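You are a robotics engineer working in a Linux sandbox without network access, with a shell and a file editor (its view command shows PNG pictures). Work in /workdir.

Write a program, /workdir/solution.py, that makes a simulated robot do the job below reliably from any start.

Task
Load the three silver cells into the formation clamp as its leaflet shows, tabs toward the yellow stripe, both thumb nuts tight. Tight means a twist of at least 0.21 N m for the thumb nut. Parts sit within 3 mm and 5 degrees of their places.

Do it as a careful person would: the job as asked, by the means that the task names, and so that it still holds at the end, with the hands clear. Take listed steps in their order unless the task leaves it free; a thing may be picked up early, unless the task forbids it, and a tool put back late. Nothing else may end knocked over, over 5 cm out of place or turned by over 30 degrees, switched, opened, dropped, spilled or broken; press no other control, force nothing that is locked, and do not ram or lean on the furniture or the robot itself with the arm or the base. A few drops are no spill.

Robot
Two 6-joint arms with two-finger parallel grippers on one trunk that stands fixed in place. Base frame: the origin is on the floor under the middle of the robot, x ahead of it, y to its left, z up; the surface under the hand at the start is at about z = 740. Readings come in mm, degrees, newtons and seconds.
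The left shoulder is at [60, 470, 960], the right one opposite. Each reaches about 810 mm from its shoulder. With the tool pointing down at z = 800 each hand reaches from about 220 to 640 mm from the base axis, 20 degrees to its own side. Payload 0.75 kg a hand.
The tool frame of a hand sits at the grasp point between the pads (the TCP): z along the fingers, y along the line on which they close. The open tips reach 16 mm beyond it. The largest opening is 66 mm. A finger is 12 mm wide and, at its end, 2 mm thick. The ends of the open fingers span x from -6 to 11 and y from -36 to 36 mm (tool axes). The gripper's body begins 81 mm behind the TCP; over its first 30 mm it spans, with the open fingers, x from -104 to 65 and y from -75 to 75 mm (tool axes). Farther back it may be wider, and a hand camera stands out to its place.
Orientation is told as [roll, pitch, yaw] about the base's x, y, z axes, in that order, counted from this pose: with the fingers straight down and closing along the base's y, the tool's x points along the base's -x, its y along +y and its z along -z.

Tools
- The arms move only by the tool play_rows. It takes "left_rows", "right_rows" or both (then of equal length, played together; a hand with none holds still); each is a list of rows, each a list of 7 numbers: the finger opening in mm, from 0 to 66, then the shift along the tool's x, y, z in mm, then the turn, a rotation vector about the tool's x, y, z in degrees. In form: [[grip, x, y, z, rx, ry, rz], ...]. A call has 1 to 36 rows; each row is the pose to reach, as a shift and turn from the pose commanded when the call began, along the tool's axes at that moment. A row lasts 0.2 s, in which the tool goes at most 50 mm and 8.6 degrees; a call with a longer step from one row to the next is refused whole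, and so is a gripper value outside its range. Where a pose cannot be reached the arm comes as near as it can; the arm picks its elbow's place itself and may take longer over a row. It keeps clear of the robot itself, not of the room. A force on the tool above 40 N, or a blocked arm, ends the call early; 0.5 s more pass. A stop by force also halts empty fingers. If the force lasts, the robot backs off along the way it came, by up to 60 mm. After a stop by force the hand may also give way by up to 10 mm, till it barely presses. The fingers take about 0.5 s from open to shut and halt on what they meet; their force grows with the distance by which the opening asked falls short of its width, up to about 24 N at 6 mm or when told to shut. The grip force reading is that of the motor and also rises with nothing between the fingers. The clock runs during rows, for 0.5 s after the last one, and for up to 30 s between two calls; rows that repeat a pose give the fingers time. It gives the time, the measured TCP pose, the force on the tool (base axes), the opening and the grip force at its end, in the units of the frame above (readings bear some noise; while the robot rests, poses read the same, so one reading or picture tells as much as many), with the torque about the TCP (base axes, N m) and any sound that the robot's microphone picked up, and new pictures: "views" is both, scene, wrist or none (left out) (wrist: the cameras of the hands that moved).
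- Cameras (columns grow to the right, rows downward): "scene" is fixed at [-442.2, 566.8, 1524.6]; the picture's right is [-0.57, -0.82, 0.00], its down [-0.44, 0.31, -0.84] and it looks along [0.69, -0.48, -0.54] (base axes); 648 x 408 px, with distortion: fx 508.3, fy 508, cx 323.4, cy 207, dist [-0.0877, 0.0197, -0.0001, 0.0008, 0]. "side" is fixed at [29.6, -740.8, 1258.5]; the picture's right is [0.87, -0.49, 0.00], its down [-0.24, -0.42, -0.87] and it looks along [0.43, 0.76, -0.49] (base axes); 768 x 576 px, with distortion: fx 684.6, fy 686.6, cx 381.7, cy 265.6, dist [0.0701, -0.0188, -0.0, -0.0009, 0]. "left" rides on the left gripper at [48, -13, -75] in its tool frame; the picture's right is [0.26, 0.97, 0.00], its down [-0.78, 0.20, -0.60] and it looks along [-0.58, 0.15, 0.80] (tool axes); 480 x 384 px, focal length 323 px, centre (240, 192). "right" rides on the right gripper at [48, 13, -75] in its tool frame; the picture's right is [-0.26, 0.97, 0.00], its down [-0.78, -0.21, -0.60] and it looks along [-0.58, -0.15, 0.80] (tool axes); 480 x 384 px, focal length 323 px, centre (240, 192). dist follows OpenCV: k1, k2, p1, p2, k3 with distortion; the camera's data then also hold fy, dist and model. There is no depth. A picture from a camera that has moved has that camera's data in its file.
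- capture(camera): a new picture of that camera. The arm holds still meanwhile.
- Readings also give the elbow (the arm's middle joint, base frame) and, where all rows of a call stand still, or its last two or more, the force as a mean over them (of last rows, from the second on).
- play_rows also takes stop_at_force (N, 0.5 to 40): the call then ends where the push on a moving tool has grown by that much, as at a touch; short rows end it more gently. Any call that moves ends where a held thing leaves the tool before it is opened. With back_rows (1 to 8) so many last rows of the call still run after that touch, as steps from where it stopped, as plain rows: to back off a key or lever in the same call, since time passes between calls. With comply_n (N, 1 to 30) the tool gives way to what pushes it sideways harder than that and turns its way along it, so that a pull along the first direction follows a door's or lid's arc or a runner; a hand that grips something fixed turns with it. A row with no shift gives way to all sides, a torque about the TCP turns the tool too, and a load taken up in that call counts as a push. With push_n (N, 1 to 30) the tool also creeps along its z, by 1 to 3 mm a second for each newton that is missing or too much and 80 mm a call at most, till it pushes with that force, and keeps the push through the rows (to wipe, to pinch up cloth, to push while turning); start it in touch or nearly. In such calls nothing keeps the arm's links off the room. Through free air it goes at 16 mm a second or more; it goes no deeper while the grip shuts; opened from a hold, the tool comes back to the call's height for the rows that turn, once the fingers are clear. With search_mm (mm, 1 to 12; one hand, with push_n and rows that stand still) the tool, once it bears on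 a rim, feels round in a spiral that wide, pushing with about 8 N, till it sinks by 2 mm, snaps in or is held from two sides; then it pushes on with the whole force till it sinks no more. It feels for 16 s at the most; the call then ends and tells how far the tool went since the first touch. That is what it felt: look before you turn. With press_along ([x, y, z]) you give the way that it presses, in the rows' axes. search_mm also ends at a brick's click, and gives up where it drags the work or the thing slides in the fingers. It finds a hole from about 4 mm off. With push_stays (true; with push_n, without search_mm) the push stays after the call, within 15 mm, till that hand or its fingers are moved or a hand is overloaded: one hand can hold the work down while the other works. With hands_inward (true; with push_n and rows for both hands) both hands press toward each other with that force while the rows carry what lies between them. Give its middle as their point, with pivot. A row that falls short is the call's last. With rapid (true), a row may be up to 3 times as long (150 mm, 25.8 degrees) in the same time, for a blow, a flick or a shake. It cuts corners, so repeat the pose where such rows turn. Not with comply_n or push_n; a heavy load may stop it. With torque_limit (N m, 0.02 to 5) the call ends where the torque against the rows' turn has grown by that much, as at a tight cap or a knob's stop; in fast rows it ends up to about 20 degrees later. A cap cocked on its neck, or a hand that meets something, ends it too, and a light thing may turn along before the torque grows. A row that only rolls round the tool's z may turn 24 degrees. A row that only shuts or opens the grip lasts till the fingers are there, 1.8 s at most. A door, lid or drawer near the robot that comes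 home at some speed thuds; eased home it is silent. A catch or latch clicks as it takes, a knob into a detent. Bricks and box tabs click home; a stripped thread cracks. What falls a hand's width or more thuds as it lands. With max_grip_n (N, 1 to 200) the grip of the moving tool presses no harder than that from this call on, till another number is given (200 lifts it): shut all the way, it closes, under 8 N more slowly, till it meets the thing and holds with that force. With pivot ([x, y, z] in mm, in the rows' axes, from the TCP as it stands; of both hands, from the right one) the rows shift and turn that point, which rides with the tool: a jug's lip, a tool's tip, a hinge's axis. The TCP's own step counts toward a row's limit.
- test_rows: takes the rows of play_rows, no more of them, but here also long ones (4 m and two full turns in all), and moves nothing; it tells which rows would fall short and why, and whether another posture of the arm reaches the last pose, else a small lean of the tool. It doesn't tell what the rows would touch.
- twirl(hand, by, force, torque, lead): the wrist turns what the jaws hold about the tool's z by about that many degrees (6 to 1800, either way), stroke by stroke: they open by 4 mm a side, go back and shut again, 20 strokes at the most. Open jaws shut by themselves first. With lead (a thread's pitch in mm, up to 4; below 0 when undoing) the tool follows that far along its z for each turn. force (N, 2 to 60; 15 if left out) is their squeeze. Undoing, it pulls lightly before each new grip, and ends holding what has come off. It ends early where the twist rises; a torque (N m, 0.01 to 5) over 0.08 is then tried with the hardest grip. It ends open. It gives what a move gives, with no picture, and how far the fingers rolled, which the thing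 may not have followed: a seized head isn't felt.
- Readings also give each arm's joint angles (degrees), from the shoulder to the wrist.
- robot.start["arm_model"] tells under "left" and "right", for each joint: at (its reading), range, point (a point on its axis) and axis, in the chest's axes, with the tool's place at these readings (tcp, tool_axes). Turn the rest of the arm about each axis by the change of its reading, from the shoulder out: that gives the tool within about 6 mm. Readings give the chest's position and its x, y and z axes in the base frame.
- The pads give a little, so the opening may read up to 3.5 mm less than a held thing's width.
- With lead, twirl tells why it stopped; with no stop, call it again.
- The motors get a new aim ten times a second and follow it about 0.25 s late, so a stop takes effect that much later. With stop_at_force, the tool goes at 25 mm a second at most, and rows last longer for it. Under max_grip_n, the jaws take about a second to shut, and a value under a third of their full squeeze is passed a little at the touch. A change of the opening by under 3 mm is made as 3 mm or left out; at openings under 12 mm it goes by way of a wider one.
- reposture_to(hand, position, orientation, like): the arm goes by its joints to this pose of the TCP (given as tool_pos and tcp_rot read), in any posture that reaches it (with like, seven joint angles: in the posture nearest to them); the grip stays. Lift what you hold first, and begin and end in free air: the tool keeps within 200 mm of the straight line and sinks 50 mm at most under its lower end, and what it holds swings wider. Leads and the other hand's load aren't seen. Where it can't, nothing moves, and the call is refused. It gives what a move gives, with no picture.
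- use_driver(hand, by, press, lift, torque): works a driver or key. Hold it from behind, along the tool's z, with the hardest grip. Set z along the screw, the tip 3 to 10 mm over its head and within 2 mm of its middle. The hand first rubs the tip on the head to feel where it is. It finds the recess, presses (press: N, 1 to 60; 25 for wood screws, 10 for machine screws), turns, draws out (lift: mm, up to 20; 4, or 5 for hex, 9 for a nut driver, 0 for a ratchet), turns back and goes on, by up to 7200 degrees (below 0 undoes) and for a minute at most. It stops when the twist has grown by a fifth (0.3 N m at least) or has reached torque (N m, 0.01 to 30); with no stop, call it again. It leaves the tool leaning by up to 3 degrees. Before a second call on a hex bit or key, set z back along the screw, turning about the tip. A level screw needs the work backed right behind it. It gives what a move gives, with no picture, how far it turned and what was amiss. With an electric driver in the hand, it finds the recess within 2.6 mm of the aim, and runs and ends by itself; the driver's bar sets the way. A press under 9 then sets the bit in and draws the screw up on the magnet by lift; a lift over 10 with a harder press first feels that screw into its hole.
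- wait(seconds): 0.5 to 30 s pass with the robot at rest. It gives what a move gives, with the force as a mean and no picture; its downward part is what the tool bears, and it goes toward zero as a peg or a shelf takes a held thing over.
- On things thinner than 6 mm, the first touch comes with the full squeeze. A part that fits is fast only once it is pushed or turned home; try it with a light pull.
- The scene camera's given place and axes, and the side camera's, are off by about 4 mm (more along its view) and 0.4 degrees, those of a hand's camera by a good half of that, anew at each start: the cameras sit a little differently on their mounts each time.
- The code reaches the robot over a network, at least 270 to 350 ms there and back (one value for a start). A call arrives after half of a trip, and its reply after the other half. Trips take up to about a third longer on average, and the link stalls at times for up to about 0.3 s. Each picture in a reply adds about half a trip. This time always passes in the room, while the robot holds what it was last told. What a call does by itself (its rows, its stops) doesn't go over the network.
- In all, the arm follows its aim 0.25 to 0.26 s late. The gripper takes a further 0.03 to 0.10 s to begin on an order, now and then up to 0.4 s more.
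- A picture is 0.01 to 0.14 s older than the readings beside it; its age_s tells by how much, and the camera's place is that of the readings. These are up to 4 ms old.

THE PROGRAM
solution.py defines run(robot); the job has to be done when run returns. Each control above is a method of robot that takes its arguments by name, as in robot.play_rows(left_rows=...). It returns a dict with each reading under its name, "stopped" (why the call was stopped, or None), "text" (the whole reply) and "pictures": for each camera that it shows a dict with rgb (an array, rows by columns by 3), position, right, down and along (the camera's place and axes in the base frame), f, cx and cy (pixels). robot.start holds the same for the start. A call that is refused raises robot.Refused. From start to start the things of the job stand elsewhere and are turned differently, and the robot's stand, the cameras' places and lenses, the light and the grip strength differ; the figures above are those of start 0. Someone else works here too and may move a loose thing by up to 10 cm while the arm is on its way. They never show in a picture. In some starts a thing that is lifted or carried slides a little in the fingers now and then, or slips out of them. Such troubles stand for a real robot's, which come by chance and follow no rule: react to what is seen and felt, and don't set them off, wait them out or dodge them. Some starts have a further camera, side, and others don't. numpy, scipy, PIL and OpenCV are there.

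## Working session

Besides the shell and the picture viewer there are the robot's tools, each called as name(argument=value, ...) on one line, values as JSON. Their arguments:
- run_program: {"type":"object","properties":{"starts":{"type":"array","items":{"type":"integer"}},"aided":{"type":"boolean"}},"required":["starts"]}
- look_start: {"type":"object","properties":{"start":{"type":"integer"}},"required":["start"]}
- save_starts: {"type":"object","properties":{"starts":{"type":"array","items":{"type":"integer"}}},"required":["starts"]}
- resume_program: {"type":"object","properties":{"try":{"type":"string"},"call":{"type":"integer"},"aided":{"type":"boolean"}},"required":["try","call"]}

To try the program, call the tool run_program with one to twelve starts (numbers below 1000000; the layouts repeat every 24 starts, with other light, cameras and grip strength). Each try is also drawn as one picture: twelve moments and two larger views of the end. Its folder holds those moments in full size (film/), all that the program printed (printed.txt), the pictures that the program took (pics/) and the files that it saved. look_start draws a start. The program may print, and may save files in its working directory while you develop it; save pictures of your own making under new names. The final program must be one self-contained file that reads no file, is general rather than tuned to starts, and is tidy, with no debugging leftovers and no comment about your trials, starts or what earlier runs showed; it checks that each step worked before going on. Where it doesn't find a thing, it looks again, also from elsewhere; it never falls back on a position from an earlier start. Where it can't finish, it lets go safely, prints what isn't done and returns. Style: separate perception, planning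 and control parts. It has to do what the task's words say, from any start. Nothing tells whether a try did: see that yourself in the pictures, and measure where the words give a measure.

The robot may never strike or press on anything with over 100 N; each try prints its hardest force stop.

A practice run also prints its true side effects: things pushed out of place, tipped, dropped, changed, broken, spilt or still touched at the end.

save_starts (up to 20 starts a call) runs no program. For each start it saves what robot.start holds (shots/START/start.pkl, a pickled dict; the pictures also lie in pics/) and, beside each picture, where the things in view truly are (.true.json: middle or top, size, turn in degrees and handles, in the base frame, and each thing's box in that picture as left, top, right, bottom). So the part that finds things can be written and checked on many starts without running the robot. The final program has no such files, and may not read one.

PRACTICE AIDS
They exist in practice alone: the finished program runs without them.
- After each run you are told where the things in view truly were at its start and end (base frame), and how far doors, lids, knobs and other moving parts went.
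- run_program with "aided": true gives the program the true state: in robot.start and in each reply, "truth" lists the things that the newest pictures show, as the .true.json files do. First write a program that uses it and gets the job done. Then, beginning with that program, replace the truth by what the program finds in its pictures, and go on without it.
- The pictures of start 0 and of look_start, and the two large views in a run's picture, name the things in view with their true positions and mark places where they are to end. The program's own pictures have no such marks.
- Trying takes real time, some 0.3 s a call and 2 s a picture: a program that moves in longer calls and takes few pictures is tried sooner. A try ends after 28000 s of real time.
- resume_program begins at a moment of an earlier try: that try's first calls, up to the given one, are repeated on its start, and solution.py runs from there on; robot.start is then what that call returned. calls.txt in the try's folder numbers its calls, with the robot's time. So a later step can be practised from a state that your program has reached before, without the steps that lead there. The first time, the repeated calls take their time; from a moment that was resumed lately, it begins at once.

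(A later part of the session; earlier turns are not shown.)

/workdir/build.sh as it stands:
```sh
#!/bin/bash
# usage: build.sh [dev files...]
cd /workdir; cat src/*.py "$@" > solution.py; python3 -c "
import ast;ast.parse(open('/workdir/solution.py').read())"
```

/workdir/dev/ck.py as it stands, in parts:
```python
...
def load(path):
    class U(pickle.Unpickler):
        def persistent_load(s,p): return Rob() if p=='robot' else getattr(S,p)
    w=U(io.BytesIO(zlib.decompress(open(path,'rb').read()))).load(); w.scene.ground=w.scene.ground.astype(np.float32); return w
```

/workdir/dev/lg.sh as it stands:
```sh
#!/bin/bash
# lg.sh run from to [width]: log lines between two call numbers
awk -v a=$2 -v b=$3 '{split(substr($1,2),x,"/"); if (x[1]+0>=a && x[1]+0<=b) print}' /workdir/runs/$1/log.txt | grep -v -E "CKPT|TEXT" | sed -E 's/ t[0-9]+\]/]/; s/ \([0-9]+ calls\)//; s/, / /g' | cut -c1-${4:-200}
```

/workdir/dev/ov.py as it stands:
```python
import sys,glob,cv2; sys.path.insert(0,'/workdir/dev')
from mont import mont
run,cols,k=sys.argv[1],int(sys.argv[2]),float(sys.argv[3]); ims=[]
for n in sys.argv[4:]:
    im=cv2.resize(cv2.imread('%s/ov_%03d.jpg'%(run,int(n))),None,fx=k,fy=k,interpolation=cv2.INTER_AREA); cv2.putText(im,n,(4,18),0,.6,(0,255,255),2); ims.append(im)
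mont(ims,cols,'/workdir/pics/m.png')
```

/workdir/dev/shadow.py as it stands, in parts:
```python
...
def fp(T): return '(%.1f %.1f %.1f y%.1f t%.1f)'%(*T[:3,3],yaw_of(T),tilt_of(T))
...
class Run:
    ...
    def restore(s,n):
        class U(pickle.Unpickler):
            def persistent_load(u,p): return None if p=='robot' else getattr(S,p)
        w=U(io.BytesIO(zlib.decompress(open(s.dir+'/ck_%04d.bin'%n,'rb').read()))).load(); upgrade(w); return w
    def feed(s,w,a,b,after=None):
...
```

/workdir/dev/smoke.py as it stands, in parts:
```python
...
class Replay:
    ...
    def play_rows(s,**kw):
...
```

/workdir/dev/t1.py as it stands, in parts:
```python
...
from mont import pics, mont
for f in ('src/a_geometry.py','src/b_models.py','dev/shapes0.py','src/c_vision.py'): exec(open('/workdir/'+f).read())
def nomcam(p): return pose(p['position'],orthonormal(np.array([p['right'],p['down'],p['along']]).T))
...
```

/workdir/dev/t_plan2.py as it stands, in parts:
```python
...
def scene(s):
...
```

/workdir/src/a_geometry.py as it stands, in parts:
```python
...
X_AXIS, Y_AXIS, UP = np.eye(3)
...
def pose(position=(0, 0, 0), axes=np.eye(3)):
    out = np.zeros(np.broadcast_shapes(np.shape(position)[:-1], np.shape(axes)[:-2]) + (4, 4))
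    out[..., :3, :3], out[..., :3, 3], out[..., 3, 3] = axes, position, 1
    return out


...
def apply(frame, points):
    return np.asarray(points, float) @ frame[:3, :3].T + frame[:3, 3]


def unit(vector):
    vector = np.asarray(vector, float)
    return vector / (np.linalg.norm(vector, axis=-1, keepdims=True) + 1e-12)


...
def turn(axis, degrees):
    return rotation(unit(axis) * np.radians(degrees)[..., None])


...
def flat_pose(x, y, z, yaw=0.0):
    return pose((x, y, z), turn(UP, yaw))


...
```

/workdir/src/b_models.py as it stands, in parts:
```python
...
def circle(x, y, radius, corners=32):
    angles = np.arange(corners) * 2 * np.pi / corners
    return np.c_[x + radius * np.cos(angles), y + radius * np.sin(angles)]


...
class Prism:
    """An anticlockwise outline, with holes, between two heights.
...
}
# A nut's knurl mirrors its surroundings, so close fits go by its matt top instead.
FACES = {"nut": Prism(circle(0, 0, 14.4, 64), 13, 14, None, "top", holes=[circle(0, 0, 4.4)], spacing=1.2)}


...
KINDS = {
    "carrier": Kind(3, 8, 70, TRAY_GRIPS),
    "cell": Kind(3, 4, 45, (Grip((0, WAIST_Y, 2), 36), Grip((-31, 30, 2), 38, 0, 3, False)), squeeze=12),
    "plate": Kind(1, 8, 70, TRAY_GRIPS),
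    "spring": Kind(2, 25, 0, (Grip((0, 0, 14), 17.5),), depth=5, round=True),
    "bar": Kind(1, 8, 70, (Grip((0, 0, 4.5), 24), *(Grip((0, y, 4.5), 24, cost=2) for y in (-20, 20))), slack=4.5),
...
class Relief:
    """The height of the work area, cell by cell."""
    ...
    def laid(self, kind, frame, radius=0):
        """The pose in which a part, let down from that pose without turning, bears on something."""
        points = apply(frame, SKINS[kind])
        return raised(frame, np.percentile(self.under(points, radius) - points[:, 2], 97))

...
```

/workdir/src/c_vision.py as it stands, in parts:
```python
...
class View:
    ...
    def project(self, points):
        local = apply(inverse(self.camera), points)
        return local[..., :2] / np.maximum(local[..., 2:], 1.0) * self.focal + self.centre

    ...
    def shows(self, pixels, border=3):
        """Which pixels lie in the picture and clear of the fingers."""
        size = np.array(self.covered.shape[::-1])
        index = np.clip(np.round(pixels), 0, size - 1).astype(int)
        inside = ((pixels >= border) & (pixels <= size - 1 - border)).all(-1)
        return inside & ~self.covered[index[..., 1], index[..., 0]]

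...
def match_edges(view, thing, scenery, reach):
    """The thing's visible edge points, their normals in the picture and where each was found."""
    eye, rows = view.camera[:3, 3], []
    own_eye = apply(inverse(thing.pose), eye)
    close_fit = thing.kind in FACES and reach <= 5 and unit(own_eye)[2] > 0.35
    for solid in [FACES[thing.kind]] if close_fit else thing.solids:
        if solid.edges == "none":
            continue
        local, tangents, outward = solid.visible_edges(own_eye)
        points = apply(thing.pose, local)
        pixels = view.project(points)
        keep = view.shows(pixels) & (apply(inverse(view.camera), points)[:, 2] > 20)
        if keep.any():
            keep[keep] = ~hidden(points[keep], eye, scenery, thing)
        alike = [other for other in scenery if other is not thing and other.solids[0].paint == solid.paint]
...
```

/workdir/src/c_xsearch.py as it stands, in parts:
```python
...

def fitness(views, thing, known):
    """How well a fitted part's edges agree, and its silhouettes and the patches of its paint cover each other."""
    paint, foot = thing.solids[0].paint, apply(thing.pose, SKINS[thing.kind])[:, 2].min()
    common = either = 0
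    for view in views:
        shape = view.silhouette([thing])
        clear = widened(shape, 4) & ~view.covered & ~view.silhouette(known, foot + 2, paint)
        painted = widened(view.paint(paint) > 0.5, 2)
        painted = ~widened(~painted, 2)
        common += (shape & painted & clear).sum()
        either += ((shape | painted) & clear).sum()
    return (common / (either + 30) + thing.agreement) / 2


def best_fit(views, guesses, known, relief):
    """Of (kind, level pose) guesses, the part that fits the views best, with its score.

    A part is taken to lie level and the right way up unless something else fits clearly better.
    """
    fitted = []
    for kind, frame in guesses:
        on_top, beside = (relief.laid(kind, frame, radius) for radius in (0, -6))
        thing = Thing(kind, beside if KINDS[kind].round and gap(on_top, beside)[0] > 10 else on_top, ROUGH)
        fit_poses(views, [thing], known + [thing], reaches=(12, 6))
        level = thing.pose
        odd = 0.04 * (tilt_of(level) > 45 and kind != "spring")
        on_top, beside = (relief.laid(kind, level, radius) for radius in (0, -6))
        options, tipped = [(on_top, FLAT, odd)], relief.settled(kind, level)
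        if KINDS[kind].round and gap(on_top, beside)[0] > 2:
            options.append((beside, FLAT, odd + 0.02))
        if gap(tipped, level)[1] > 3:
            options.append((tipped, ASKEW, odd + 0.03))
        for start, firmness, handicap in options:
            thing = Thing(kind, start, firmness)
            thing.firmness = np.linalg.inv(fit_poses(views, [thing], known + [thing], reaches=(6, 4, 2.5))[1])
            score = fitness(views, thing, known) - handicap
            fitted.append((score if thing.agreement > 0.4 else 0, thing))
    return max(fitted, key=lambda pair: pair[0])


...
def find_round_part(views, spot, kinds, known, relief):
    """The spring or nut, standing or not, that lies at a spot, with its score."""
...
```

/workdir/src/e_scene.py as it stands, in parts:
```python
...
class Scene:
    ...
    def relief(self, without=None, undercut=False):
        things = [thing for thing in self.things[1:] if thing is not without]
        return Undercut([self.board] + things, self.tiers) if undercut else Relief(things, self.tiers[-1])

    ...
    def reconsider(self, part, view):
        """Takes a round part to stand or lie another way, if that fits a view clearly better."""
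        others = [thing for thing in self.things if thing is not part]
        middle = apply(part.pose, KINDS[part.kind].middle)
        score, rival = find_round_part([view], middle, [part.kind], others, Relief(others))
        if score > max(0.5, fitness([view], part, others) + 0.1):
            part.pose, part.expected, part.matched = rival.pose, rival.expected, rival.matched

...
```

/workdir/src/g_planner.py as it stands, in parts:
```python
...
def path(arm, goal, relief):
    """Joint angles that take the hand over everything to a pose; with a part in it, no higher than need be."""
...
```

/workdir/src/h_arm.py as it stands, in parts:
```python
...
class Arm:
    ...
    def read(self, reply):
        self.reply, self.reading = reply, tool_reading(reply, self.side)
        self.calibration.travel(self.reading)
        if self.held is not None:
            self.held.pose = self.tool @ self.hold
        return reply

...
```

```bash
cd /workdir && dev/lg.sh 038_start85 431 464 190; python3 dev/ov.py runs/038_start85 4 0.5 144 145 146 147
```

```text
[431/145] look l (6 67 135) corr 0.9 0.1 0.1 boa 25/25 bas 86/99 pla 52/53 bar 32/34 nut 37/93 | bas(0.1 0.4 -0.0 y-0.4 t0.1) pla(0.2 0.2 51.6 y-0.2 t0.2) bar(0.1 0.5 86.9 y-0.2 t0.5)
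[431/145] !!! SETBACK a nut is not on its post
[432/145] set_grip (np.float64(44.0),) -> 43.9 f=0.1
[433/145] glide [-0.6 0.1 -0.1] [-0.1 -0.1 -0.1]
[434/146] look l (6 67 181) corr 0.6 -0.0 0.4 boa 97/97 bas 96/112 pla 64/64 bar 43/44 nut 31/93 | bas(-0.0 0.3 -0.1 y-0.3 t0.1) pla(0.1 0.1 51.6 y-0.2 t0.2) bar(-0.2 0.4 86.9 y-0.1 t0.5)
[434/146] discover 0.0s 
[434/146] recover !!! recovered
[434/146] plan === nut left grip(0 0 9.5) lean 8 skew 0 cost 4.2 final True (0.5 70.6 98.8 y-135.0 t0.0) -> (0.4 70.3 99.0 y-105.3 t0.0)
[436/147] look l (3 70 148) corr 0.8 -0.6 0.2 boa 52/52 bas 83/103 car 19/20 pla 55/64 bar 38/58 nut 22/93 | bas(0.1 0.6 -0.1 y-0.3 t0.1) pla(0.2 0.2 51.6 y-0.3 t0.2) bar(-0.8 0.6 86.8 y-0.1
[436/147] discover 0.7s nut(66.0 76.6 -0.0 y-2.6 t0.0) 88/93
[436/147] !!! SETBACK the nut is not where it was
[437/147] set_grip (np.float64(44.0),) -> 43.9 f=0.0
[438/147] glide [-1.1 -0.1 1.6] [-0.2 -0.0 -0.1]
[439/148] look l (1 70 195) corr 0.2 -0.1 0.0 boa 60/60 bas 73/92 pla 76/80 bar 71/104 nut 89/93 | bas(0.1 0.6 -0.1 y-0.3 t0.0) pla(0.1 0.3 51.6 y-0.3 t0.2) bar(-0.9 0.6 86.8 y0.1 t0.5)
[439/148] discover 0.0s 
[439/148] recover !!! recovered
[439/148] plan === nut left grip(0 0 9.5) lean 28 skew 0 cost 6.4 final True (66.1 76.6 -0.0 y-17.1 t0.0) -> (0.4 70.6 99.0 y29.7 t0.0)
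[441/149] look l (67 76 47) corr 0.8 0.2 -0.3 bas 26/40 car 4/29 pla 23/28 spr 24/24 nut 93/93 | bas(0.0 0.6 -0.1 y-0.2 t0.0)
[442/149] glide [2.4 -1.5 2.0] [-0.1 -0.3 -0.3]
[443/150] look l (68 73 23) corr 0.2 -0.1 -0.0 bas 19/31 car 4/26 pla 16/17 nut 93/93 | 
[445/150] align True [1.1 -0.7 -0.4] [0.0 0.3 0.1]
[446/150] glide [1.8 -0.6 3.8] [-0.2 -0.2 0.5]
[447/150] sink [0.6 -0.1 0.1] [-0.2 -0.2 0.3] z=4.0 F=[1.9 -1.2 2.8]
[448/150] set_grip (0 200) -> 28.6 f=32.9
[449/150] glide [-4.6 2.7 -10.8] [0.7 1.3 0.1]
[450/151]   held 69/70 change [0.2 0.3 0.5] [0.0 0.4 -0.0] open 28.6
[450/151] look l (61 77 21) corr -0.1 -0.0 0.1 bas 27/36 car 4/24 pla 17/18 nut 69/70 | bas(-0.3 0.5 -0.0 y-0.0 t0.0) nut(61.0 78.9 15.7 y-19.3 t0.8)
[452/152]   held 68/69 change [-0.0 -0.1 -1.3] [-0.0 -2.2 -0.0] open 28.6
[452/152] look l (2 69 132) corr -0.4 -0.1 0.3 bas 146/188 pla 70/72 bar 46/46 nut 68/69 | bas(-0.4 0.7 -0.1 y-0.3 t0.0) pla(-0.3 0.4 51.7 y-0.1 t0.2) bar(-0.7 0.5 86.7 y0.1 t0.4) nut(0.3 71
[453/152] glide [-0.2 -1.0 1.7] [0.1 0.2 -0.2]
[454/153]   held 69/70 change [-0.3 0.1 0.6] [-0.1 -0.5 -0.0] open 28.6
[454/153] look l (1 68 117) corr -0.3 -0.1 -0.1 bas 143/184 pla 66/68 bar 48/50 nut 69/70 | bas(-0.4 0.6 -0.1 y-0.3 t0.0) pla(-0.3 0.3 51.7 y-0.2 t0.2) bar(-0.7 0.8 86.7 y0.1 t0.4) nut(-0.6 
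[455/153] align True [-0.1 0.8 -0.9] [0.4 0.2 0.2]
[456/153] feel [4.0 -1.4 5.2] [-0.3 -0.5 0.3] z=103.2 F=[-5.9 4.9 4.4]
[457/154]   held 69/70 change [0.1 0.0 0.3] [-0.1 0.7 -0.1] open 28.6
[457/154] look l (5 68 108) corr -0.1 0.1 0.0 bas 139/176 pla 64/64 bar 57/57 nut 69/70 | bas(-0.4 0.6 -0.1 y-0.3 t0.0) pla(-0.3 0.2 51.7 y-0.2 t0.2) bar(-0.7 0.9 86.6 y-0.1 t0.4) nut(3.9 69
[458/154] STOPPED play_rows stopped in row 3 (left hand): it sank and bears again or is held from two sides; the commanded pose is now the measured one
[459/155]   held 68/71 change [0.4 0.0 0.1] [0.1 -1.4 0.0] open 28.4
[459/155] look l (0 70 103) corr 0.2 -0.3 0.2 bas 138/175 pla 59/59 bar 49/50 nut 68/71 | bas(-0.4 0.7 -0.1 y-0.2 t0.0) pla(-0.4 0.4 51.8 y-0.1 t0.2) bar(-0.9 1.0 86.5 y-0.0 t0.4) nut(-0.7 7
[460/155] screw (60 15)[0.25] -> 60 False tips [-0.8 -1.3 4.9] tw=0.21 open 28.3
[461/155] set_grip (44.0,) -> 44.3 f=0.1
[462/155] glide [0.5 0.1 -4.8] [0.3 0.1 -0.3]
[463/156] look l (-0 69 125) corr 0.1 0.0 0.3 boa 21/21 bas 72/84 pla 62/66 bar 40/42 nut 93/93 | bas(-0.4 0.7 -0.1 y-0.2 t0.0) pla(-0.5 0.4 51.8 y-0.1 t0.2) bar(-0.8 0.9 86.5 y-0.1 t0.4)
[463/156] stroke_for ('left' '(1.0 71.0 120.4 y0.0 t174.0)' 105)
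```

View /workdir/pics/m.png

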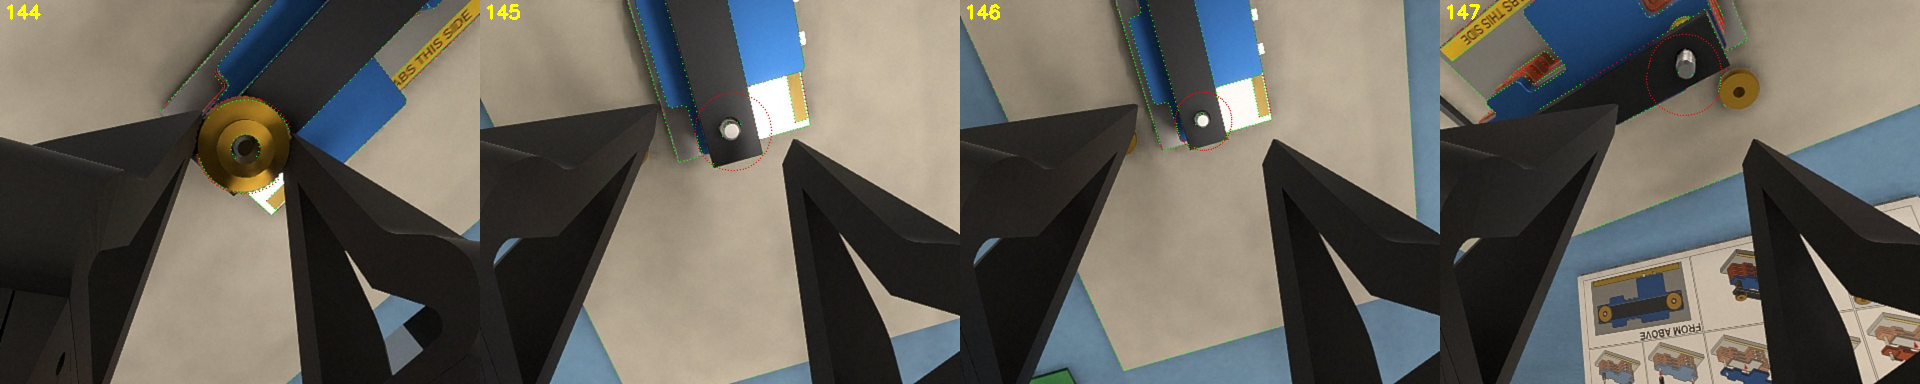

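```bash
cd /workdir && n=$(grep -E "CKPT .*nut', 70" runs/038_start85/log.txt | sed -E 's/^\[([0-9]+).*/\1/'); grep -m1 discover runs/038_start85/log.txt | grep -o "nut(.*"; dev/lg.sh 038_start85 $n 423 200 | grep -v -E "glide|held"
```

```text
nut(66.9 -320.9 -0.1 y-59.3 t0.0) 511/547 nut(158.2 -325.1 -7.5 y-4.8 t10.0) 330/362
[358/124] look r (-1 2 119) corr 0.2 -0.0 0.3 boa 27/28 bas 88/109 pla 91/92 nut 23/27 bar 103/110 | bas(-0.3 0.1 -0.0 y-0.2 t0.2) pla(-0.1 -0.2 51.7 y-0.2 t0.2)
[358/124] plan === nut right grip(0 0 9.5) lean 0 skew 0 cost 6.2 final False (66.7 -321.1 -0.1 y150.0 t0.0) -> (-165.0 55.0 0.0 y0.0 t0.0)
[360/125] look r (70 -321 54) corr -0.0 -0.1 -0.4 nut 74/93 | 
[362/126] look r (69 -318 23) corr 0.0 0.3 0.6 nut 87/93 | 
[364/126] align True [-0.1 0.9 -0.7] [-0.6 0.7 -0.1]
[366/126] sink [-1.3 -1.5 -0.6] [-0.1 0.4 -0.0] z=3.5 F=[-4.1 -1.1 4.5]
[368/126] set_grip (0 200) -> 29.0 f=33.0
[370/127] look r (67 -321 32) corr 0.0 0.3 -0.1 nut 63/70 | nut(67.5 -320.1 28.1 y148.8 t1.4)
[373/128] look r (-168 50 19) corr 0.4 -0.0 -0.0 boa 25/27 nut 60/70 | nut(-167.5 48.7 14.5 y0.2 t1.7)
[376/128] sink [0.3 1.3 0.9] [0.3 0.3 0.0] z=3.4 F=[-2.7 -5.4 3.6]
[378/128] set_grip (44.0,) -> 43.9 f=0.1
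[380/129] look r (-164 57 46) corr 0.1 -0.1 -0.2 boa 61/61 bas 27/27 nut 93/93 | bas(-0.1 0.0 0.0 y-0.3 t0.2)
[380/129] plan === nut left grip(0 0 9.5) lean 8 skew 0 cost 1.2 final True (-164.7 54.3 -0.5 y135.4 t0.4) -> (0.3 70.0 99.0 y-105.3 t0.0)
[383/130] look l (-166 54 48) corr 0.2 -0.1 0.2 boa 29/29 nut 85/93 | 
[385/131] look l (-166 54 19) corr -0.1 0.0 0.1 boa 29/29 nut 81/93 | 
[385/131] align True [0.3 -0.5 -0.9] [-0.5 0.1 -0.2]
[387/131] sink [0.5 -1.7 -0.4] [-0.4 -0.2 0.1] z=3.4 F=[-1.0 1.8 3.5]
[388/131] set_grip (0 200) -> 28.3 f=32.9
[390/132] look l (-167 55 25) corr -0.1 0.0 0.0 nut 64/68 | nut(-165.8 56.6 21.4 y135.3 t1.5)
[391/132] !!! SETBACK something slipped out of the left hand
[392/132] set_grip (np.float64(44.0),) -> 43.7 f=0.0
[394/133] look l (-126 47 82) corr 0.5 -1.2 0.2 boa 79/79 bas 61/94 car 9/26 pla 37/40 | bas(0.1 0.1 0.1 y-0.2 t0.2) pla(-0.1 -0.0 51.7 y-0.3 t0.3)
[394/133] discover 0.0s 
[394/133] recover !!! recovered
[397/134] look r (-195 8 131) corr -0.7 0.2 -0.1 boa 71/71 bas 133/202 car 27/30 pla 45/53 spr 42/43 bar 34/36 | bas(-0.4 0.1 0.0 y-0.2 t0.2) car(-1.0 1.1 15.2 y-0.3 t0.4) pla(-0.3 -0.4 51.6 y-0.2 t0.
[399/135] look r (-144 -22 142) corr 0.2 -0.1 -0.7 boa 84/86 bas 86/116 car 9/55 pla 37/43 | bas(-0.0 0.2 0.1 y-0.2 t0.2) pla(0.1 -0.2 51.6 y-0.2 t0.3)
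[401/136] look r (-86 -15 135) corr -0.3 -0.0 0.2 boa 64/64 bas 83/119 car 10/23 pla 65/66 spr 21/23 bar 13/37 | bas(0.2 0.1 0.0 y-0.3 t0.2) pla(0.2 -0.2 51.6 y-0.4 t0.2)
[401/136] discover 1.4s nut(-164.0 84.6 -4.2 y152.1 t4.7) 204/237
[401/136] plan === nut left grip(0 0 9.5) lean 12 skew 0 cost 2.8 final True (-164.0 84.6 -4.2 y-12.9 t4.7) -> (0.4 70.1 99.0 y29.8 t0.0)
[404/137] look l (-160 82 40) corr 0.1 -0.0 0.2 boa 37/37 nut 78/93 | 
[404/137] !!! SETBACK the nut needs another grasp
[405/137] set_grip (np.float64(44.0),) -> 43.7 f=0.0
[407/138] look l (-161 82 85) corr 0.3 -0.3 0.2 boa 59/59 bas 19/19 nut 86/93 | 
[407/138] discover 0.0s 
[407/138] recover !!! recovered
[407/138] plan === nut left grip(0 0 9.5) lean 20 skew 0 cost 2.6 final True (-163.1 85.3 -6.5 y-30.2 t1.7) -> (0.4 70.4 99.0 y29.8 t0.0)
[409/139] look l (-165 85 43) corr 0.4 0.0 0.0 nut 93/93 | 
[411/140] look l (-164 84 14) corr 0.2 -0.0 -0.1 nut 88/93 | 
[411/140] align True [-0.3 0.2 -1.2] [-0.1 -0.0 -0.2]
[414/140] sink [2.1 -1.8 4.7] [-0.4 0.1 0.7] z=2.9 F=[-2.3 4.7 10.3]
[416/140] set_grip (0 200) -> 29.0 f=32.8
[418/141] look l (-166 84 28) corr 0.3 0.0 -0.1 nut 66/71 | nut(-164.7 86.3 19.4 y-30.3 t1.9)
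[420/142] look l (0 70 129) corr 0.7 -0.1 -0.0 bas 87/120 pla 55/55 bar 45/45 nut 59/72 | bas(0.1 0.4 -0.0 y-0.3 t0.2) pla(0.2 0.2 51.6 y-0.3 t0.2) bar(0.6 0.5 87.0 y-0.2 t0.5) nut(-1.4 72.3 120.7 y29
[422/143] look l (3 68 120) corr 0.0 -0.0 -0.1 bas 100/134 pla 56/56 bar 41/42 nut 65/73 | bas(0.1 0.5 -0.0 y-0.4 t0.1) pla(0.2 0.2 51.6 y-0.2 t0.2) bar(0.5 0.5 87.0 y-0.3 t0.5) nut(1.4 69.7 111.8 y29
```

```bash
cd /workdir && cat > dev/t_inv.py <<'E'
import sys; sys.path.insert(0,'/workdir/dev')
from shadow import *
import os
f='/workdir/cache/inv85.pkl'
if not os.path.exists(f):
    R=Run('038_start85'); w=R.restore(358); V={}
    nut=[p for p in w.scene.parts if p.kind=='nut' and p.pose[0,3]<100][0]; w.scene.parts.remove(nut)
    R.feed(w,358,411,lambda i,a,v:V.__setitem__(i,v))
    for v in V.values(): v.paints={}
    pickle.dump((w,V),open(f,'wb'))
w,V=pickle.load(open(f,'rb')); sc=w.scene
def crop(v,p,r=40):
    c=v.project(np.array(p)).astype(int); im=cv2.copyMakeBorder(v.rgb[:,:,::-1].astype(np.uint8),100,100,100,100,0); c+=100
    return cv2.resize(im[c[1]-r:c[1]+r,c[0]-r:c[0]+r],(240,240),interpolation=cv2.INTER_CUBIC)
if __name__=='__main__':
    cv2.imwrite('/workdir/pics/m.png',np.hstack([crop(V[i],(-164,85,7),r) for i,r in ((397,35),(399,35),(401,35),(404,55),(409,55),(411,70)) if V[i].shows(V[i].project(np.array((-164,85,7.))))]))
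    for name,vs,spot in (('far',(397,399,401),(-164,85,7)),('404',(404,),(-164,85,7)),('407',(407,),(-164,85,7)),('409',(409,),(-164,85,7)),('411',(411,),(-164,85,7)),('up360',(360,),(67,-321,7)),('up362',(362,),(67,-321,7)),('up380',(380,),(-165,54,7)),('up383',(383,),(-165,54,7)),('up385',(385,),(-165,54,7))):
        views=[V[i] for i in vs if V[i].shows(V[i].project(np.array(spot,float)))]; out=[]
        for tilt in (0,180):
            g=flat_pose(*spot)@pose(axes=turn(X_AXIS,tilt))@pose(-KINDS['nut'].middle)
            s,p=best_fit(views,[('nut',g)],sc.things,Relief(sc.things)); out.append('%.2f %s %d/%d'%(s,fp(p.pose),p.matched,p.expected))
        print(name,' | '.join(out))
E
python3 dev/t_inv.py
```

```text
far 0.71 (-162.1 81.5 -0.1 y-5.3 t0.0) 176/245 | 0.61 (-163.6 86.0 13.9 y139.3 t180.0) 157/311
404 0.00 (-162.6 85.5 -0.0 y15.0 t0.0) 12/93 | 0.67 (-163.1 86.3 14.0 y-157.6 t180.0) 74/123
407 0.80 (-162.5 84.4 -0.0 y6.8 t0.0) 73/93 | 0.00 (-163.3 85.7 14.0 y-117.6 t180.0) 3/123
409 0.00 (-162.8 84.9 -0.0 y16.0 t0.0) 20/93 | 0.00 (-163.2 85.1 14.0 y98.4 t180.0) 39/115
411 0.64 (-162.7 85.0 -0.0 y12.9 t0.0) 65/93 | 0.00 (-163.2 85.2 14.0 y103.3 t180.0) 44/115
up360 0.81 (67.1 -319.9 0.0 y-12.1 t0.0) 76/93 | 0.72 (65.4 -324.3 13.3 y3.5 t163.9) 86/123
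up362 0.86 (67.3 -319.5 -0.4 y-3.3 t4.4) 88/93 | 0.76 (65.3 -321.8 14.0 y-12.2 t180.0) 85/123
up380 0.92 (-164.8 54.2 -0.0 y4.0 t0.0) 93/93 | 0.76 (-164.2 55.8 14.0 y154.7 t180.0) 85/123
up383 0.88 (-165.2 56.2 -0.0 y-1.6 t0.0) 85/93 | 0.75 (-166.5 54.1 14.0 y-44.7 t180.0) 81/123
up385 0.88 (-165.2 55.8 -0.0 y-10.0 t0.0) 85/93 | 0.72 (-166.9 53.1 14.0 y-57.7 t180.0) 73/123
```

View /workdir/pics/m.png

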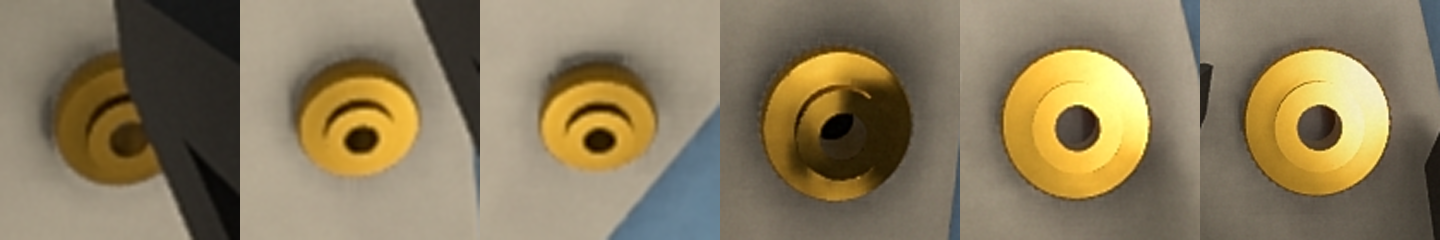

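```bash
cd /workdir && cat dev/edit.py && python3 - <<'E'
def sub(p,old,new):
    s=open(p).read(); assert s.count(old)==1,(p,old,s.count(old)); open(p,'w').write(s.replace(old,new))
sub('src/b_models.py','''# A nut's knurl mirrors its surroundings, so close fits go by its matt top instead.
FACES = {"nut": Prism(circle(0, 0, 14.4, 64), 13, 14, None, "top", holes=[circle(0, 0, 4.4)], spacing=1.2)}
''','''# A nut's knurl mirrors its surroundings, so close fits go by its flat faces instead.
NUT_TOP = [Prism(circle(0, 0, 14.4, 64), 13, 14, None, "top", holes=[circle(0, 0, 4.4)], spacing=1.2)]
NUT_UNDERSIDE = [Prism(circle(0, 0, 14.4, 64), 5, 6, None, "top", spacing=1.5),
                 Prism(circle(0, 0, 8), 0, 1, None, "top", holes=[circle(0, 0, 4.4)], spacing=1.2)]
''')
sub('src/c_vision.py','''    close_fit = thing.kind in FACES and reach <= 5 and unit(own_eye)[2] > 0.35
    for solid in [FACES[thing.kind]] if close_fit else thing.solids:
''','''    by_face = thing.kind == "nut" and reach <= 5 and abs(unit(own_eye)[2]) > 0.35
    for solid in (NUT_TOP if own_eye[2] > 0 else NUT_UNDERSIDE) if by_face else thing.solids:
''')
sub('src/c_xsearch.py','''def fitness(views, thing, known):
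    """How well a fitted part's edges agree, and its silhouettes and the patches of its paint cover each other."""
''','''def fitness(views, thing, known, relief):
    """How well a fitted part's edges agree, and its silhouettes and the patches of its paint cover each other.

    A part that would be sunk in what it lies on fits the worse.
    """
''')
sub('src/c_xsearch.py','''    return (common / (either + 30) + thing.agreement) / 2
''','''    sunk = relief.laid(thing.kind, thing.pose, -6)[2, 3] - thing.pose[2, 3]
    return (common / (either + 30) + thing.agreement) / 2 - np.clip(0.06 * (sunk - 1.5), 0, 0.2)
''')
sub('src/c_xsearch.py','score = fitness(views, thing, known) - handicap','score = fitness(views, thing, known, relief) - handicap')
sub('src/e_scene.py','''        middle = apply(part.pose, KINDS[part.kind].middle)
        score, rival = find_round_part([view], middle, [part.kind], others, Relief(others))
        if score > max(0.5, fitness([view], part, others) + 0.1):
''','''        middle, relief = apply(part.pose, KINDS[part.kind].middle), Relief(others)
        score, rival = find_round_part([view], middle, [part.kind], others, relief)
        if score > max(0.5, fitness([view], part, others, relief) + 0.1):
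''')
E
./build.sh; python3 dev/t_inv.py
```

```text
def sub(f,a,b):
    f=f if '/' in f else '/workdir/src/'+f
    s=open(f).read(); assert s.count(a)==1,(f,s.count(a),a); open(f,'w').write(s.replace(a,b))
def between(f,a,b,new):
    """replace from the start of a up to (not including) b (None: end of file)"""
    f=f if '/' in f else '/workdir/src/'+f
    s=open(f).read(); assert s.count(a)==1,(f,s.count(a),a); i=s.index(a); j=len(s) if b is None else s.index(b,i+1); open(f,'w').write(s[:i]+new+s[j:])
far 0.71 (-162.1 81.5 -0.1 y-5.3 t0.0) 176/245 | 0.76 (-163.1 85.0 13.9 y92.5 t180.0) 249/303
404 0.00 (-162.6 85.5 -0.0 y15.0 t0.0) 12/93 | 0.78 (-163.0 86.1 14.0 y-51.6 t180.0) 96/119
407 0.80 (-162.5 84.4 -0.0 y6.8 t0.0) 73/93 | 0.87 (-163.0 85.2 14.0 y-168.1 t180.0) 114/119
409 0.00 (-162.8 84.9 -0.0 y16.0 t0.0) 20/93 | 0.79 (-162.8 85.1 14.0 y-166.6 t180.0) 105/119
411 0.64 (-162.7 85.0 -0.0 y12.9 t0.0) 65/93 | 0.67 (-162.8 85.2 14.0 y-118.3 t180.0) 94/119
up360 0.81 (67.1 -319.9 0.0 y-12.1 t0.0) 76/93 | 0.00 (65.7 -321.2 14.0 y-97.2 t180.0) 35/119
up362 0.86 (67.3 -319.5 -0.4 y-3.3 t4.4) 88/93 | 0.00 (65.3 -321.8 14.0 y-45.9 t180.0) 31/119
up380 0.92 (-164.8 54.2 -0.0 y4.0 t0.0) 93/93 | 0.65 (-164.5 55.8 14.0 y36.4 t180.0) 56/119
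up383 0.88 (-165.2 56.2 -0.0 y-1.6 t0.0) 85/93 | 0.00 (-166.6 54.2 14.0 y143.8 t180.0) 24/119
up385 0.88 (-165.2 55.8 -0.0 y-10.0 t0.0) 85/93 | 0.00 (-167.3 52.7 14.0 y-76.2 t180.0) 8/119
```

```bash
cd /workdir && sed -n 80,140p dev/devlog.py; ls dev; ls runs/038_start89/ck_*
```

```text
    Worker.wind=_wind
    _wrap(Arm,'set_grip',lambda s,r,*a,**k:'%s -> %.1f f=%.1f'%(a,s.opening,s.reply[s.side+'_grip_force']))
    _wrap(Worker,'plan',lambda s,m,*a,**k:'=== %s %s grip%s lean %.0f skew %.0f cost %.1f final %s %s -> %s'%(m.part.kind,m.grasp.arm.side,m.grasp.grip.point,angle_between(m.grasp.tool[:3,2],-UP),gap(m.approach,m.grasp.tool)[1],m.cost,m.final,fp(m.source),fp(m.destination)))
    _fh=Scene.follow_held
    def _held(self,arm,view):
        h=arm.hold; _fh(self,arm,view); d=difference(arm.hold,h); dlog('  held %d/%d change'%(arm.held.matched,arm.held.expected),d[:3].round(1).tolist(),np.degrees(d[3:]).round(1).tolist(),'open %.1f'%arm.opening)
    Scene.follow_held=_held
    _trim=Arm.trim
    def _tr(self,frame,step,*a,**k):
        b=self.tool@frame; r=_trim(self,frame,step,*a,**k); d=difference(self.tool@frame,b)
        print('[%d] trim'%(len(ROBOT.log)-1),step[:3].round(1).tolist(),np.degrees(step[3:]).round(1).tolist(),'got',d[:3].round(1).tolist(),np.degrees(d[3:]).round(1).tolist(),'at',fp(self.tool@frame),'lead',(self.command-self.joints).round(2).tolist(),self.reply[self.side+'_wrist_force'],file=_FINE); return r
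    Arm.trim=_tr
    _FINE=open('fine.txt','w',buffering=1)
    def ckpt(w,tag=''):
        import io
        class P(_pickle.Pickler):
            def persistent_id(s,o):
                if o is ROBOT: return 'robot'
                if isinstance(o,type) and globals().get(o.__name__) is o and o.__module__==Worker.__module__: return o.__name__
        g=w.scene.tiers; w.scene.tiers=g.astype(np.float16); b=io.BytesIO(); P(b).dump(w); w.scene.tiers=g
        import zlib; n=len(ROBOT.log)-1+OFFSET; open('ck_%04d.bin'%n,'wb').write(zlib.compress(b.getvalue())); dlog('CKPT',n,tag)
    def upgrade(w):
        sc=w.scene
        if hasattr(sc,'tiers'): sc.tiers=sc.tiers.astype(np.float32); return
        sc.clutter.table=None; sc.tiers=np.maximum(sc.clutter.tiers(),np.maximum(Relief([sc.board]).heights,trunk_heights(w.arms[0])))
    def restore(path):
        import io,zlib
        global OFFSET
        class U(_pickle.Unpickler):
            def persistent_load(s,p): return ROBOT if p=='robot' else globals()[p]
        w=U(io.BytesIO(zlib.decompress(open(path,'rb').read()))).load(); upgrade(w); OFFSET=int(path[-8:-4]); globals()['W']=w; return w
    _ds=Worker.do_step
    def _step(self,*a): ckpt(self,a); return _ds(self,*a)
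    Worker.do_step=_step
OFFSET=0
def _init(self,*a): Exception.__init__(self,*a); dlog('!!! SETBACK',*a)
Setback.__init__=_init
SAVE=True
_run=run
def run(robot):
    r=_Logged(robot); globals()['ROBOT']=r
    try: _run(r)
    except Exception: dlog(_tb.format_exc()); raise
    finally:
        if type(robot).__name__!='Replay': _pickle.dump(r.log,open('calls.pkl','wb'))
        print('cpu %.0f'%_time.process_time())
D.pkl
body.py
calls.py
cams11.pkl
ck.py
devlog.py
dist.py
edit.py
exp1.py
exp10.py
exp11.py
exp12.py
exp13.py
exp14.py
exp15.py
exp16.py
exp17.py
exp18.py
exp19.py
exp2.py
exp3.py
exp4.py
exp5.py
exp6.py
exp7.py
exp8.py
exp9.py
geo.py
kin0.py
lg.sh
lib0.py
mk_nutset.py
mont.py
ov.py
replay.py
sh.sh
shadow.py
shapes0.py
smoke.py
survey_views.py
t1.py
t10.py
t2.py
t3.py
t4.py
t5.py
t6.py
t7.py
t7b.py
t8.py
t9.py
t_77.py
t_bar0.py
t_barbias.py
t_barfix.py
t_base.py
t_basemove.py
t_body.py
t_body2.py
t_body3.py
t_body4.py
t_crop.py
t_disc.py
t_enter.py
t_first.py
t_flip.py
t_hull.py
t_hull2.py
t_inv.py
t_k.py
t_kit.py
t_kit2.py
t_lead.py
t_nut.py
t_nut2.py
t_nut3.py
t_nut4.py
t_paint.py
t_perch.py
t_plan.py
t_plan2.py
t_plate.py
t_plate2.py
t_plate3.py
t_plate4.py
t_plate5.py
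t_redisc.py
t_seek.py
t_shirt.py
t_shirt2.py
t_slant.py
t_slant2.py
t_survey.py
t_view.py
trk0.py
u1.py
u2.py
runs/038_start89/ck_0032.bin
runs/038_start89/ck_0073.bin
runs/038_start89/ck_0104.bin
runs/038_start89/ck_0137.bin
runs/038_start89/ck_0169.bin
runs/038_start89/ck_0256.bin
runs/038_start89/ck_0277.bin
runs/038_start89/ck_0306.bin
runs/038_start89/ck_0352.bin
runs/038_start89/ck_0384.bin
runs/038_start89/ck_0407.bin
runs/038_start89/ck_0450.bin
runs/038_start89/ck_0632.bin
runs/038_start89/ck_0683.bin
```

```bash
cd /workdir && cat > solution.py <<'E'
import numpy as np
def run(robot):
    def show(tag,r): print(tag,r['time_s'],r['right_tool_pos'],r['right_tcp_rot'],r['right_wrist_force'],r['right_joint angles'],r['right_gripper_width'],r.get('stopped'))
    show('start',robot.start)
    show('touch',robot.play_rows(right_rows=[[0,0,0,z,0,0,0] for z in (1,2,3,4)],stop_at_force=0.5))
    show('still',robot.play_rows(right_rows=[[0,0,0,0,0,0,0]]*3))
    show('open',robot.play_rows(right_rows=[[44,0,0,0,0,0,0]]*4))
    show('rise',robot.play_rows(right_rows=[[44,0,0,-z,0,0,0] for z in (8,16,24,32,35,35)],views='wrist'))
E
```

```text
(no output)
```

resume_program(try="038_start89", call=677)

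```text
start 89: the program ran to its end; ended at 1542 s after 4 calls; force stops 0; side effects: none; picture: runs/039_start89/film.png
truly, at the start (base frame, mm): cell carrier middle [357.0, 185.0, 754.0], turned -90.0 degrees; bare pouch cell middle [346.0, -205.0, 758.0], turned -90.0 degrees; cell carrier middle [465.0, 185.0, 754.0], turned -90.0 degrees; bare pouch cell middle [454.0, -205.0, 758.0], turned -90.0 degrees; cell carrier middle [573.0, 185.0, 754.0], turned -90.0 degrees; bare pouch cell middle [562.0, -205.0, 758.0], turned -90.0 degrees; pressure plate middle [585.0, -30.0, 752.0], turned -90.0 degrees; die spring middle [298.0, -327.0, 760.0], turned 97.0 degrees; die spring middle [458.0, -307.0, 760.0], turned 79.0 degrees; bridge bar middle [337.0, -59.0, 752.0], turned -113.0 degrees; thumb nut middle [641.0, -268.0, 752.0], turned -36.0 degrees; thumb nut middle [434.0, -357.0, 751.0], turned 116.0 degrees; clamp base middle [471.0, -30.0, 800.0], turned -90.0 degrees; clamp kit board middle [465.0, -30.0, 748.0], turned -90.0 degrees
truly, at the end (base frame, mm): cell carrier middle [478.0, -28.0, 793.0], turned -92.0 degrees; bare pouch cell middle [470.0, -27.0, 785.0], turned -92.0 degrees; cell carrier middle [477.0, -28.0, 781.0], turned -92.0 degrees; bare pouch cell middle [471.0, -27.0, 797.0], turned -92.0 degrees; cell carrier middle [478.0, -29.0, 769.0], turned -92.0 degrees; bare pouch cell middle [472.0, -29.0, 773.0], turned -92.0 degrees; pressure plate middle [477.0, -28.0, 804.0], turned -92.0 degrees; die spring middle [492.0, 42.0, 820.0], turned 155.0 degrees; die spring middle [488.0, -99.0, 820.0], turned -16.0 degrees; bridge bar middle [490.0, -29.0, 837.0], turned 88.0 degrees; thumb nut middle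 [492.0, 41.0, 848.0], turned -1.0 degrees; thumb nut middle [487.0, -99.0, 854.0], turned -151.0 degrees; clamp base middle [475.0, -28.0, 800.0], turned -92.0 degrees; clamp kit board middle [466.0, -30.0, 748.0], turned -90.0 degrees; clamp leaflet middle [768.0, -12.0, 873.0], turned -89.0 degrees; knurled nut middle [592.0, 450.0, 795.0], turned -90.0 degrees
start 1535.0 [489.6, -94.7, 865.2] [-0.7, -3.9, 72.8] [-10.8, -4.1, 4.6] [40.6, 47.9, 0.0, 52.2, 1.5, 76.2, -32.5] 28.0 None
touch 1536.5 [489.7, -94.7, 865.1] [-0.7, -3.9, 72.8] [0.6, 0.2, 0.1] [40.6, 47.9, 0.0, 52.2, 1.5, 76.3, -32.5] 28.0 stopped in row 3 (right hand): the force on the tool changed by as much as was asked; the commanded pose now lies on the row's line, as far along as the tool got
still 1537.9 [489.7, -94.7, 865.1] [-0.7, -3.9, 72.8] [0.3, 1.2, -0.1] [40.6, 47.9, 0.0, 52.2, 1.5, 76.3, -32.5] 28.0 None
open 1539.7 [489.6, -94.7, 865.1] [-0.7, -3.9, 72.8] [-0.5, -0.5, -0.4] [40.6, 47.9, 0.0, 52.2, 1.5, 76.3, -32.5] 44.1 None
rise 1541.8 [485.1, -98.3, 886.9] [0.2, -2.5, 72.9] [0.8, 0.5, -5.5] [40.6, 47.0, 0.0, 49.7, 1.5, 81.4, -32.5] 44.1 None
```

```bash
cd /workdir && cat > solution.py <<'E'
import numpy as np
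def run(robot):
    def show(tag,r): print(tag,r['time_s'],r['right_tool_pos'],r['right_tcp_rot'],r['right_wrist_force'],r['right_joint angles'],r['right_gripper_width'],r.get('stopped'))
    show('start',robot.start)
    show('still',robot.play_rows(right_rows=[[0,0,0,0,0,0,0]]*3))
    show('still',robot.play_rows(right_rows=[[0,0,0,0,0,0,0]]*3))
    show('open',robot.play_rows(right_rows=[[44,0,0,0,0,0,0]]*4))
    show('rise',robot.play_rows(right_rows=[[44,0,0,-z,0,0,0] for z in (8,16,24,32,35,35)]))
E
```

```text
(no output)
```

resume_program(try="038_start89", call=677)

```text
start 89: the program ran to its end; ended at 1542 s after 4 calls; force stops 0; side effects: none; picture: runs/040_start89/film.png
truly, at the start (base frame, mm): cell carrier middle [357.0, 185.0, 754.0], turned -90.0 degrees; bare pouch cell middle [346.0, -205.0, 758.0], turned -90.0 degrees; cell carrier middle [465.0, 185.0, 754.0], turned -90.0 degrees; bare pouch cell middle [454.0, -205.0, 758.0], turned -90.0 degrees; cell carrier middle [573.0, 185.0, 754.0], turned -90.0 degrees; bare pouch cell middle [562.0, -205.0, 758.0], turned -90.0 degrees; pressure plate middle [585.0, -30.0, 752.0], turned -90.0 degrees; die spring middle [298.0, -327.0, 760.0], turned 97.0 degrees; die spring middle [458.0, -307.0, 760.0], turned 79.0 degrees; bridge bar middle [337.0, -59.0, 752.0], turned -113.0 degrees; thumb nut middle [641.0, -268.0, 752.0], turned -36.0 degrees; thumb nut middle [434.0, -357.0, 751.0], turned 116.0 degrees; clamp base middle [471.0, -30.0, 800.0], turned -90.0 degrees; clamp kit board middle [465.0, -30.0, 748.0], turned -90.0 degrees
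truly, at the end (base frame, mm): cell carrier middle [478.0, -28.0, 793.0], turned -92.0 degrees; bare pouch cell middle [470.0, -28.0, 785.0], turned -92.0 degrees; cell carrier middle [477.0, -28.0, 781.0], turned -92.0 degrees; bare pouch cell middle [471.0, -27.0, 797.0], turned -92.0 degrees; cell carrier middle [478.0, -29.0, 769.0], turned -92.0 degrees; bare pouch cell middle [472.0, -29.0, 773.0], turned -92.0 degrees; pressure plate middle [477.0, -28.0, 804.0], turned -92.0 degrees; die spring middle [492.0, 42.0, 820.0], turned 155.0 degrees; die spring middle [488.0, -99.0, 820.0], turned -16.0 degrees; bridge bar middle [490.0, -29.0, 837.0], turned 88.0 degrees; thumb nut middle [492.0, 41.0, 848.0], turned -1.0 degrees; thumb nut middle [487.0, -99.0, 854.0], turned -150.0 degrees; clamp base middle [475.0, -28.0, 800.0], turned -92.0 degrees; clamp kit board middle [466.0, -30.0, 748.0], turned -90.0 degrees; clamp leaflet middle [768.0, -12.0, 873.0], turned -89.0 degrees; knurled nut middle [592.0, 450.0, 795.0], turned -90.0 degrees
start 1535.0 [489.6, -94.7, 865.2] [-0.7, -3.9, 72.8] [-10.8, -4.1, 4.6] [40.6, 47.9, 0.0, 52.2, 1.5, 76.2, -32.5] 28.0 None
still 1536.5 [489.6, -94.8, 865.2] [-0.7, -3.9, 72.8] [-10.0, -3.8, 4.4] [40.6, 47.9, 0.0, 52.2, 1.5, 76.3, -32.5] 28.0 None
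still 1537.9 [489.6, -94.8, 865.2] [-0.7, -3.8, 72.8] [-8.0, -3.5, 4.2] [40.6, 47.9, 0.0, 52.1, 1.5, 76.4, -32.5] 28.0 None
open 1539.7 [494.6, -105.6, 858.6] [-0.5, -2.7, 71.8] [0.4, 1.7, 2.9] [39.7, 48.3, 0.0, 52.6, 1.0, 76.5, -32.4] 44.4 None
rise 1541.8 [489.7, -112.1, 873.4] [0.6, -0.5, 71.7] [0.4, 1.5, -5.3] [39.5, 47.8, 0.0, 50.7, 0.8, 81.5, -32.4] 44.1 None
```

```bash
cd /workdir && ./build.sh && cat > dev/t_slump.py <<'E'
import sys,glob,os; sys.path.insert(0,'/workdir/dev')
from shadow import *
rows=[]
for d in sorted(glob.glob('/workdir/runs/03[6-8]_*')):
    L=pickle.load(open(d+'/calls.pkl','rb')); last={}
    for i,(nm,kw,res) in enumerate(L):
        if nm!='play_rows' or 'refused' in res: continue
        side='left' if 'left_rows' in kw else 'right'; g=kw[side+'_rows'][-1][0]; P=np.array(res[side+'_tool_pos'])
        if side in last and last[side][0]==0 and g>0:
            m=P-last[side][1]; rows.append((d[-11:],i,g,np.hypot(*m[:2]),m[2]))
        last[side]=(g,P)
for g in sorted({round(r[2]) for r in rows}):
    a=np.array([r[3:] for r in rows if round(r[2])==g]); print(g,len(a),np.percentile(a[:,0],[50,90,99,100]).round(1),np.percentile(a[:,1],[0,1,10,50,100]).round(1))
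print([(r[0],r[1],round(r[2]),round(r[3],1),round(r[4],1)) for r in rows if r[3]>4 or r[4]<-5])
E
python3 dev/t_slump.py
```

```text
32 81 [0.6 1.9 4.1 6.7] [-5.4 -4.4 -2.4 -0.3  1.1]
38 40 [0.6 1.3 2.7 3.2] [-4.1 -4.  -2.  -0.1  1.9]
40 1 [0. 0. 0. 0.] [0. 0. 0. 0. 0.]
44 105 [0.7 1.9 6.1 7.2] [-10.4  -8.8  -2.5  -0.1   1.4]
46 1494 [0.8 2.4 4.2 5.7] [-15.8  -3.2  -0.4   0.    8.8]
47 145 [0.6 1.9 2.5 2.7] [-2.7 -2.3 -0.9  0.   7.4]
50 113 [0.5 1.3 2.1 2.5] [-3.8 -3.3 -1.9 -0.2  1.2]
52 1 [0.4 0.4 0.4 0.4] [0.1 0.1 0.1 0.1 0.1]
66 69 [0.7 1.9 2.2 2.4] [-5.5 -5.  -1.1  0.   3.1]
[('036_start72', 384, 32, np.float64(6.7), np.float64(-5.4)), ('036_start72', 783, 46, np.float64(4.0), np.float64(1.6)), ('036_start76', 561, 44, np.float64(4.3), np.float64(-8.7)), ('036_start76', 576, 46, np.float64(1.7), np.float64(-8.3)), ('036_start76', 584, 46, np.float64(3.2), np.float64(-5.2)), ('036_start76', 734, 46, np.float64(4.3), np.float64(-0.3)), ('036_start76', 741, 46, np.float64(4.3), np.float64(-0.1)), ('036_start76', 755, 46, np.float64(4.0), np.float64(0.3)), ('036_start76', 765, 46, np.float64(4.5), np.float64(-1.6)), ('036_start76', 772, 46, np.float64(5.7), np.float64(-1.6)), ('036_start76', 780, 46, np.float64(4.5), np.float64(-0.6)), ('036_start76', 789, 46, np.float64(4.5), np.float64(-0.1)), ('036_start76', 814, 44, np.float64(1.0), np.float64(-6.2)), ('036_start79', 507, 44, np.float64(3.6), np.float64(-7.0)), ('036_start79', 591, 46, np.float64(4.3), np.float64(-2.3)), ('036_start79', 609, 46, np.float64(4.0), np.float64(-5.1)), ('036_start79', 639, 46, np.float64(4.7), np.float64(-4.5)), ('036_start79', 647, 46, np.float64(4.2), np.float64(0.0)), ('036_start79', 656, 46, np.float64(5.3), np.float64(-1.2)), ('036_start79', 671, 46, np.float64(4.3), np.float64(1.2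)), ('036_start79', 694, 46, np.float64(4.1), np.float64(0.2)), ('036_start79', 733, 46, np.float64(4.7), np.float64(0.3)), ('036_start81', 512, 44, np.float64(2.1), np.float64(-5.9)), ('036_start81', 695, 46, np.float64(1.6), np.float64(-15.8)), ('036_start81', 773, 44, np.float64(1.3), np.float64(-7.2)), ('036_start81', 850, 46, np.float64(4.4), np.float64(0.1)), ('036_start82', 767, 46, np.float64(4.2), np.float64(-0.1)), ('036_start83', 180, 66, np.float64(2.0), np.float64(-5.5)), ('037_start68', 579, 44, np.float64(7.2), np.float64(-10.4)), ('038_start85', 801, 46, np.float64(4.4), np.float64(0.2)), ('038_start89', 476, 46, np.float64(4.1), np.float64(0.1)), ('038_start89', 589, 46, np.float64(4.3), np.float64(0.2)), ('038_start89', 681, 44, np.float64(6.1), np.float64(-8.8)), ('038_start94', 677, 44, np.float64(0.3), np.float64(-5.4))]
```

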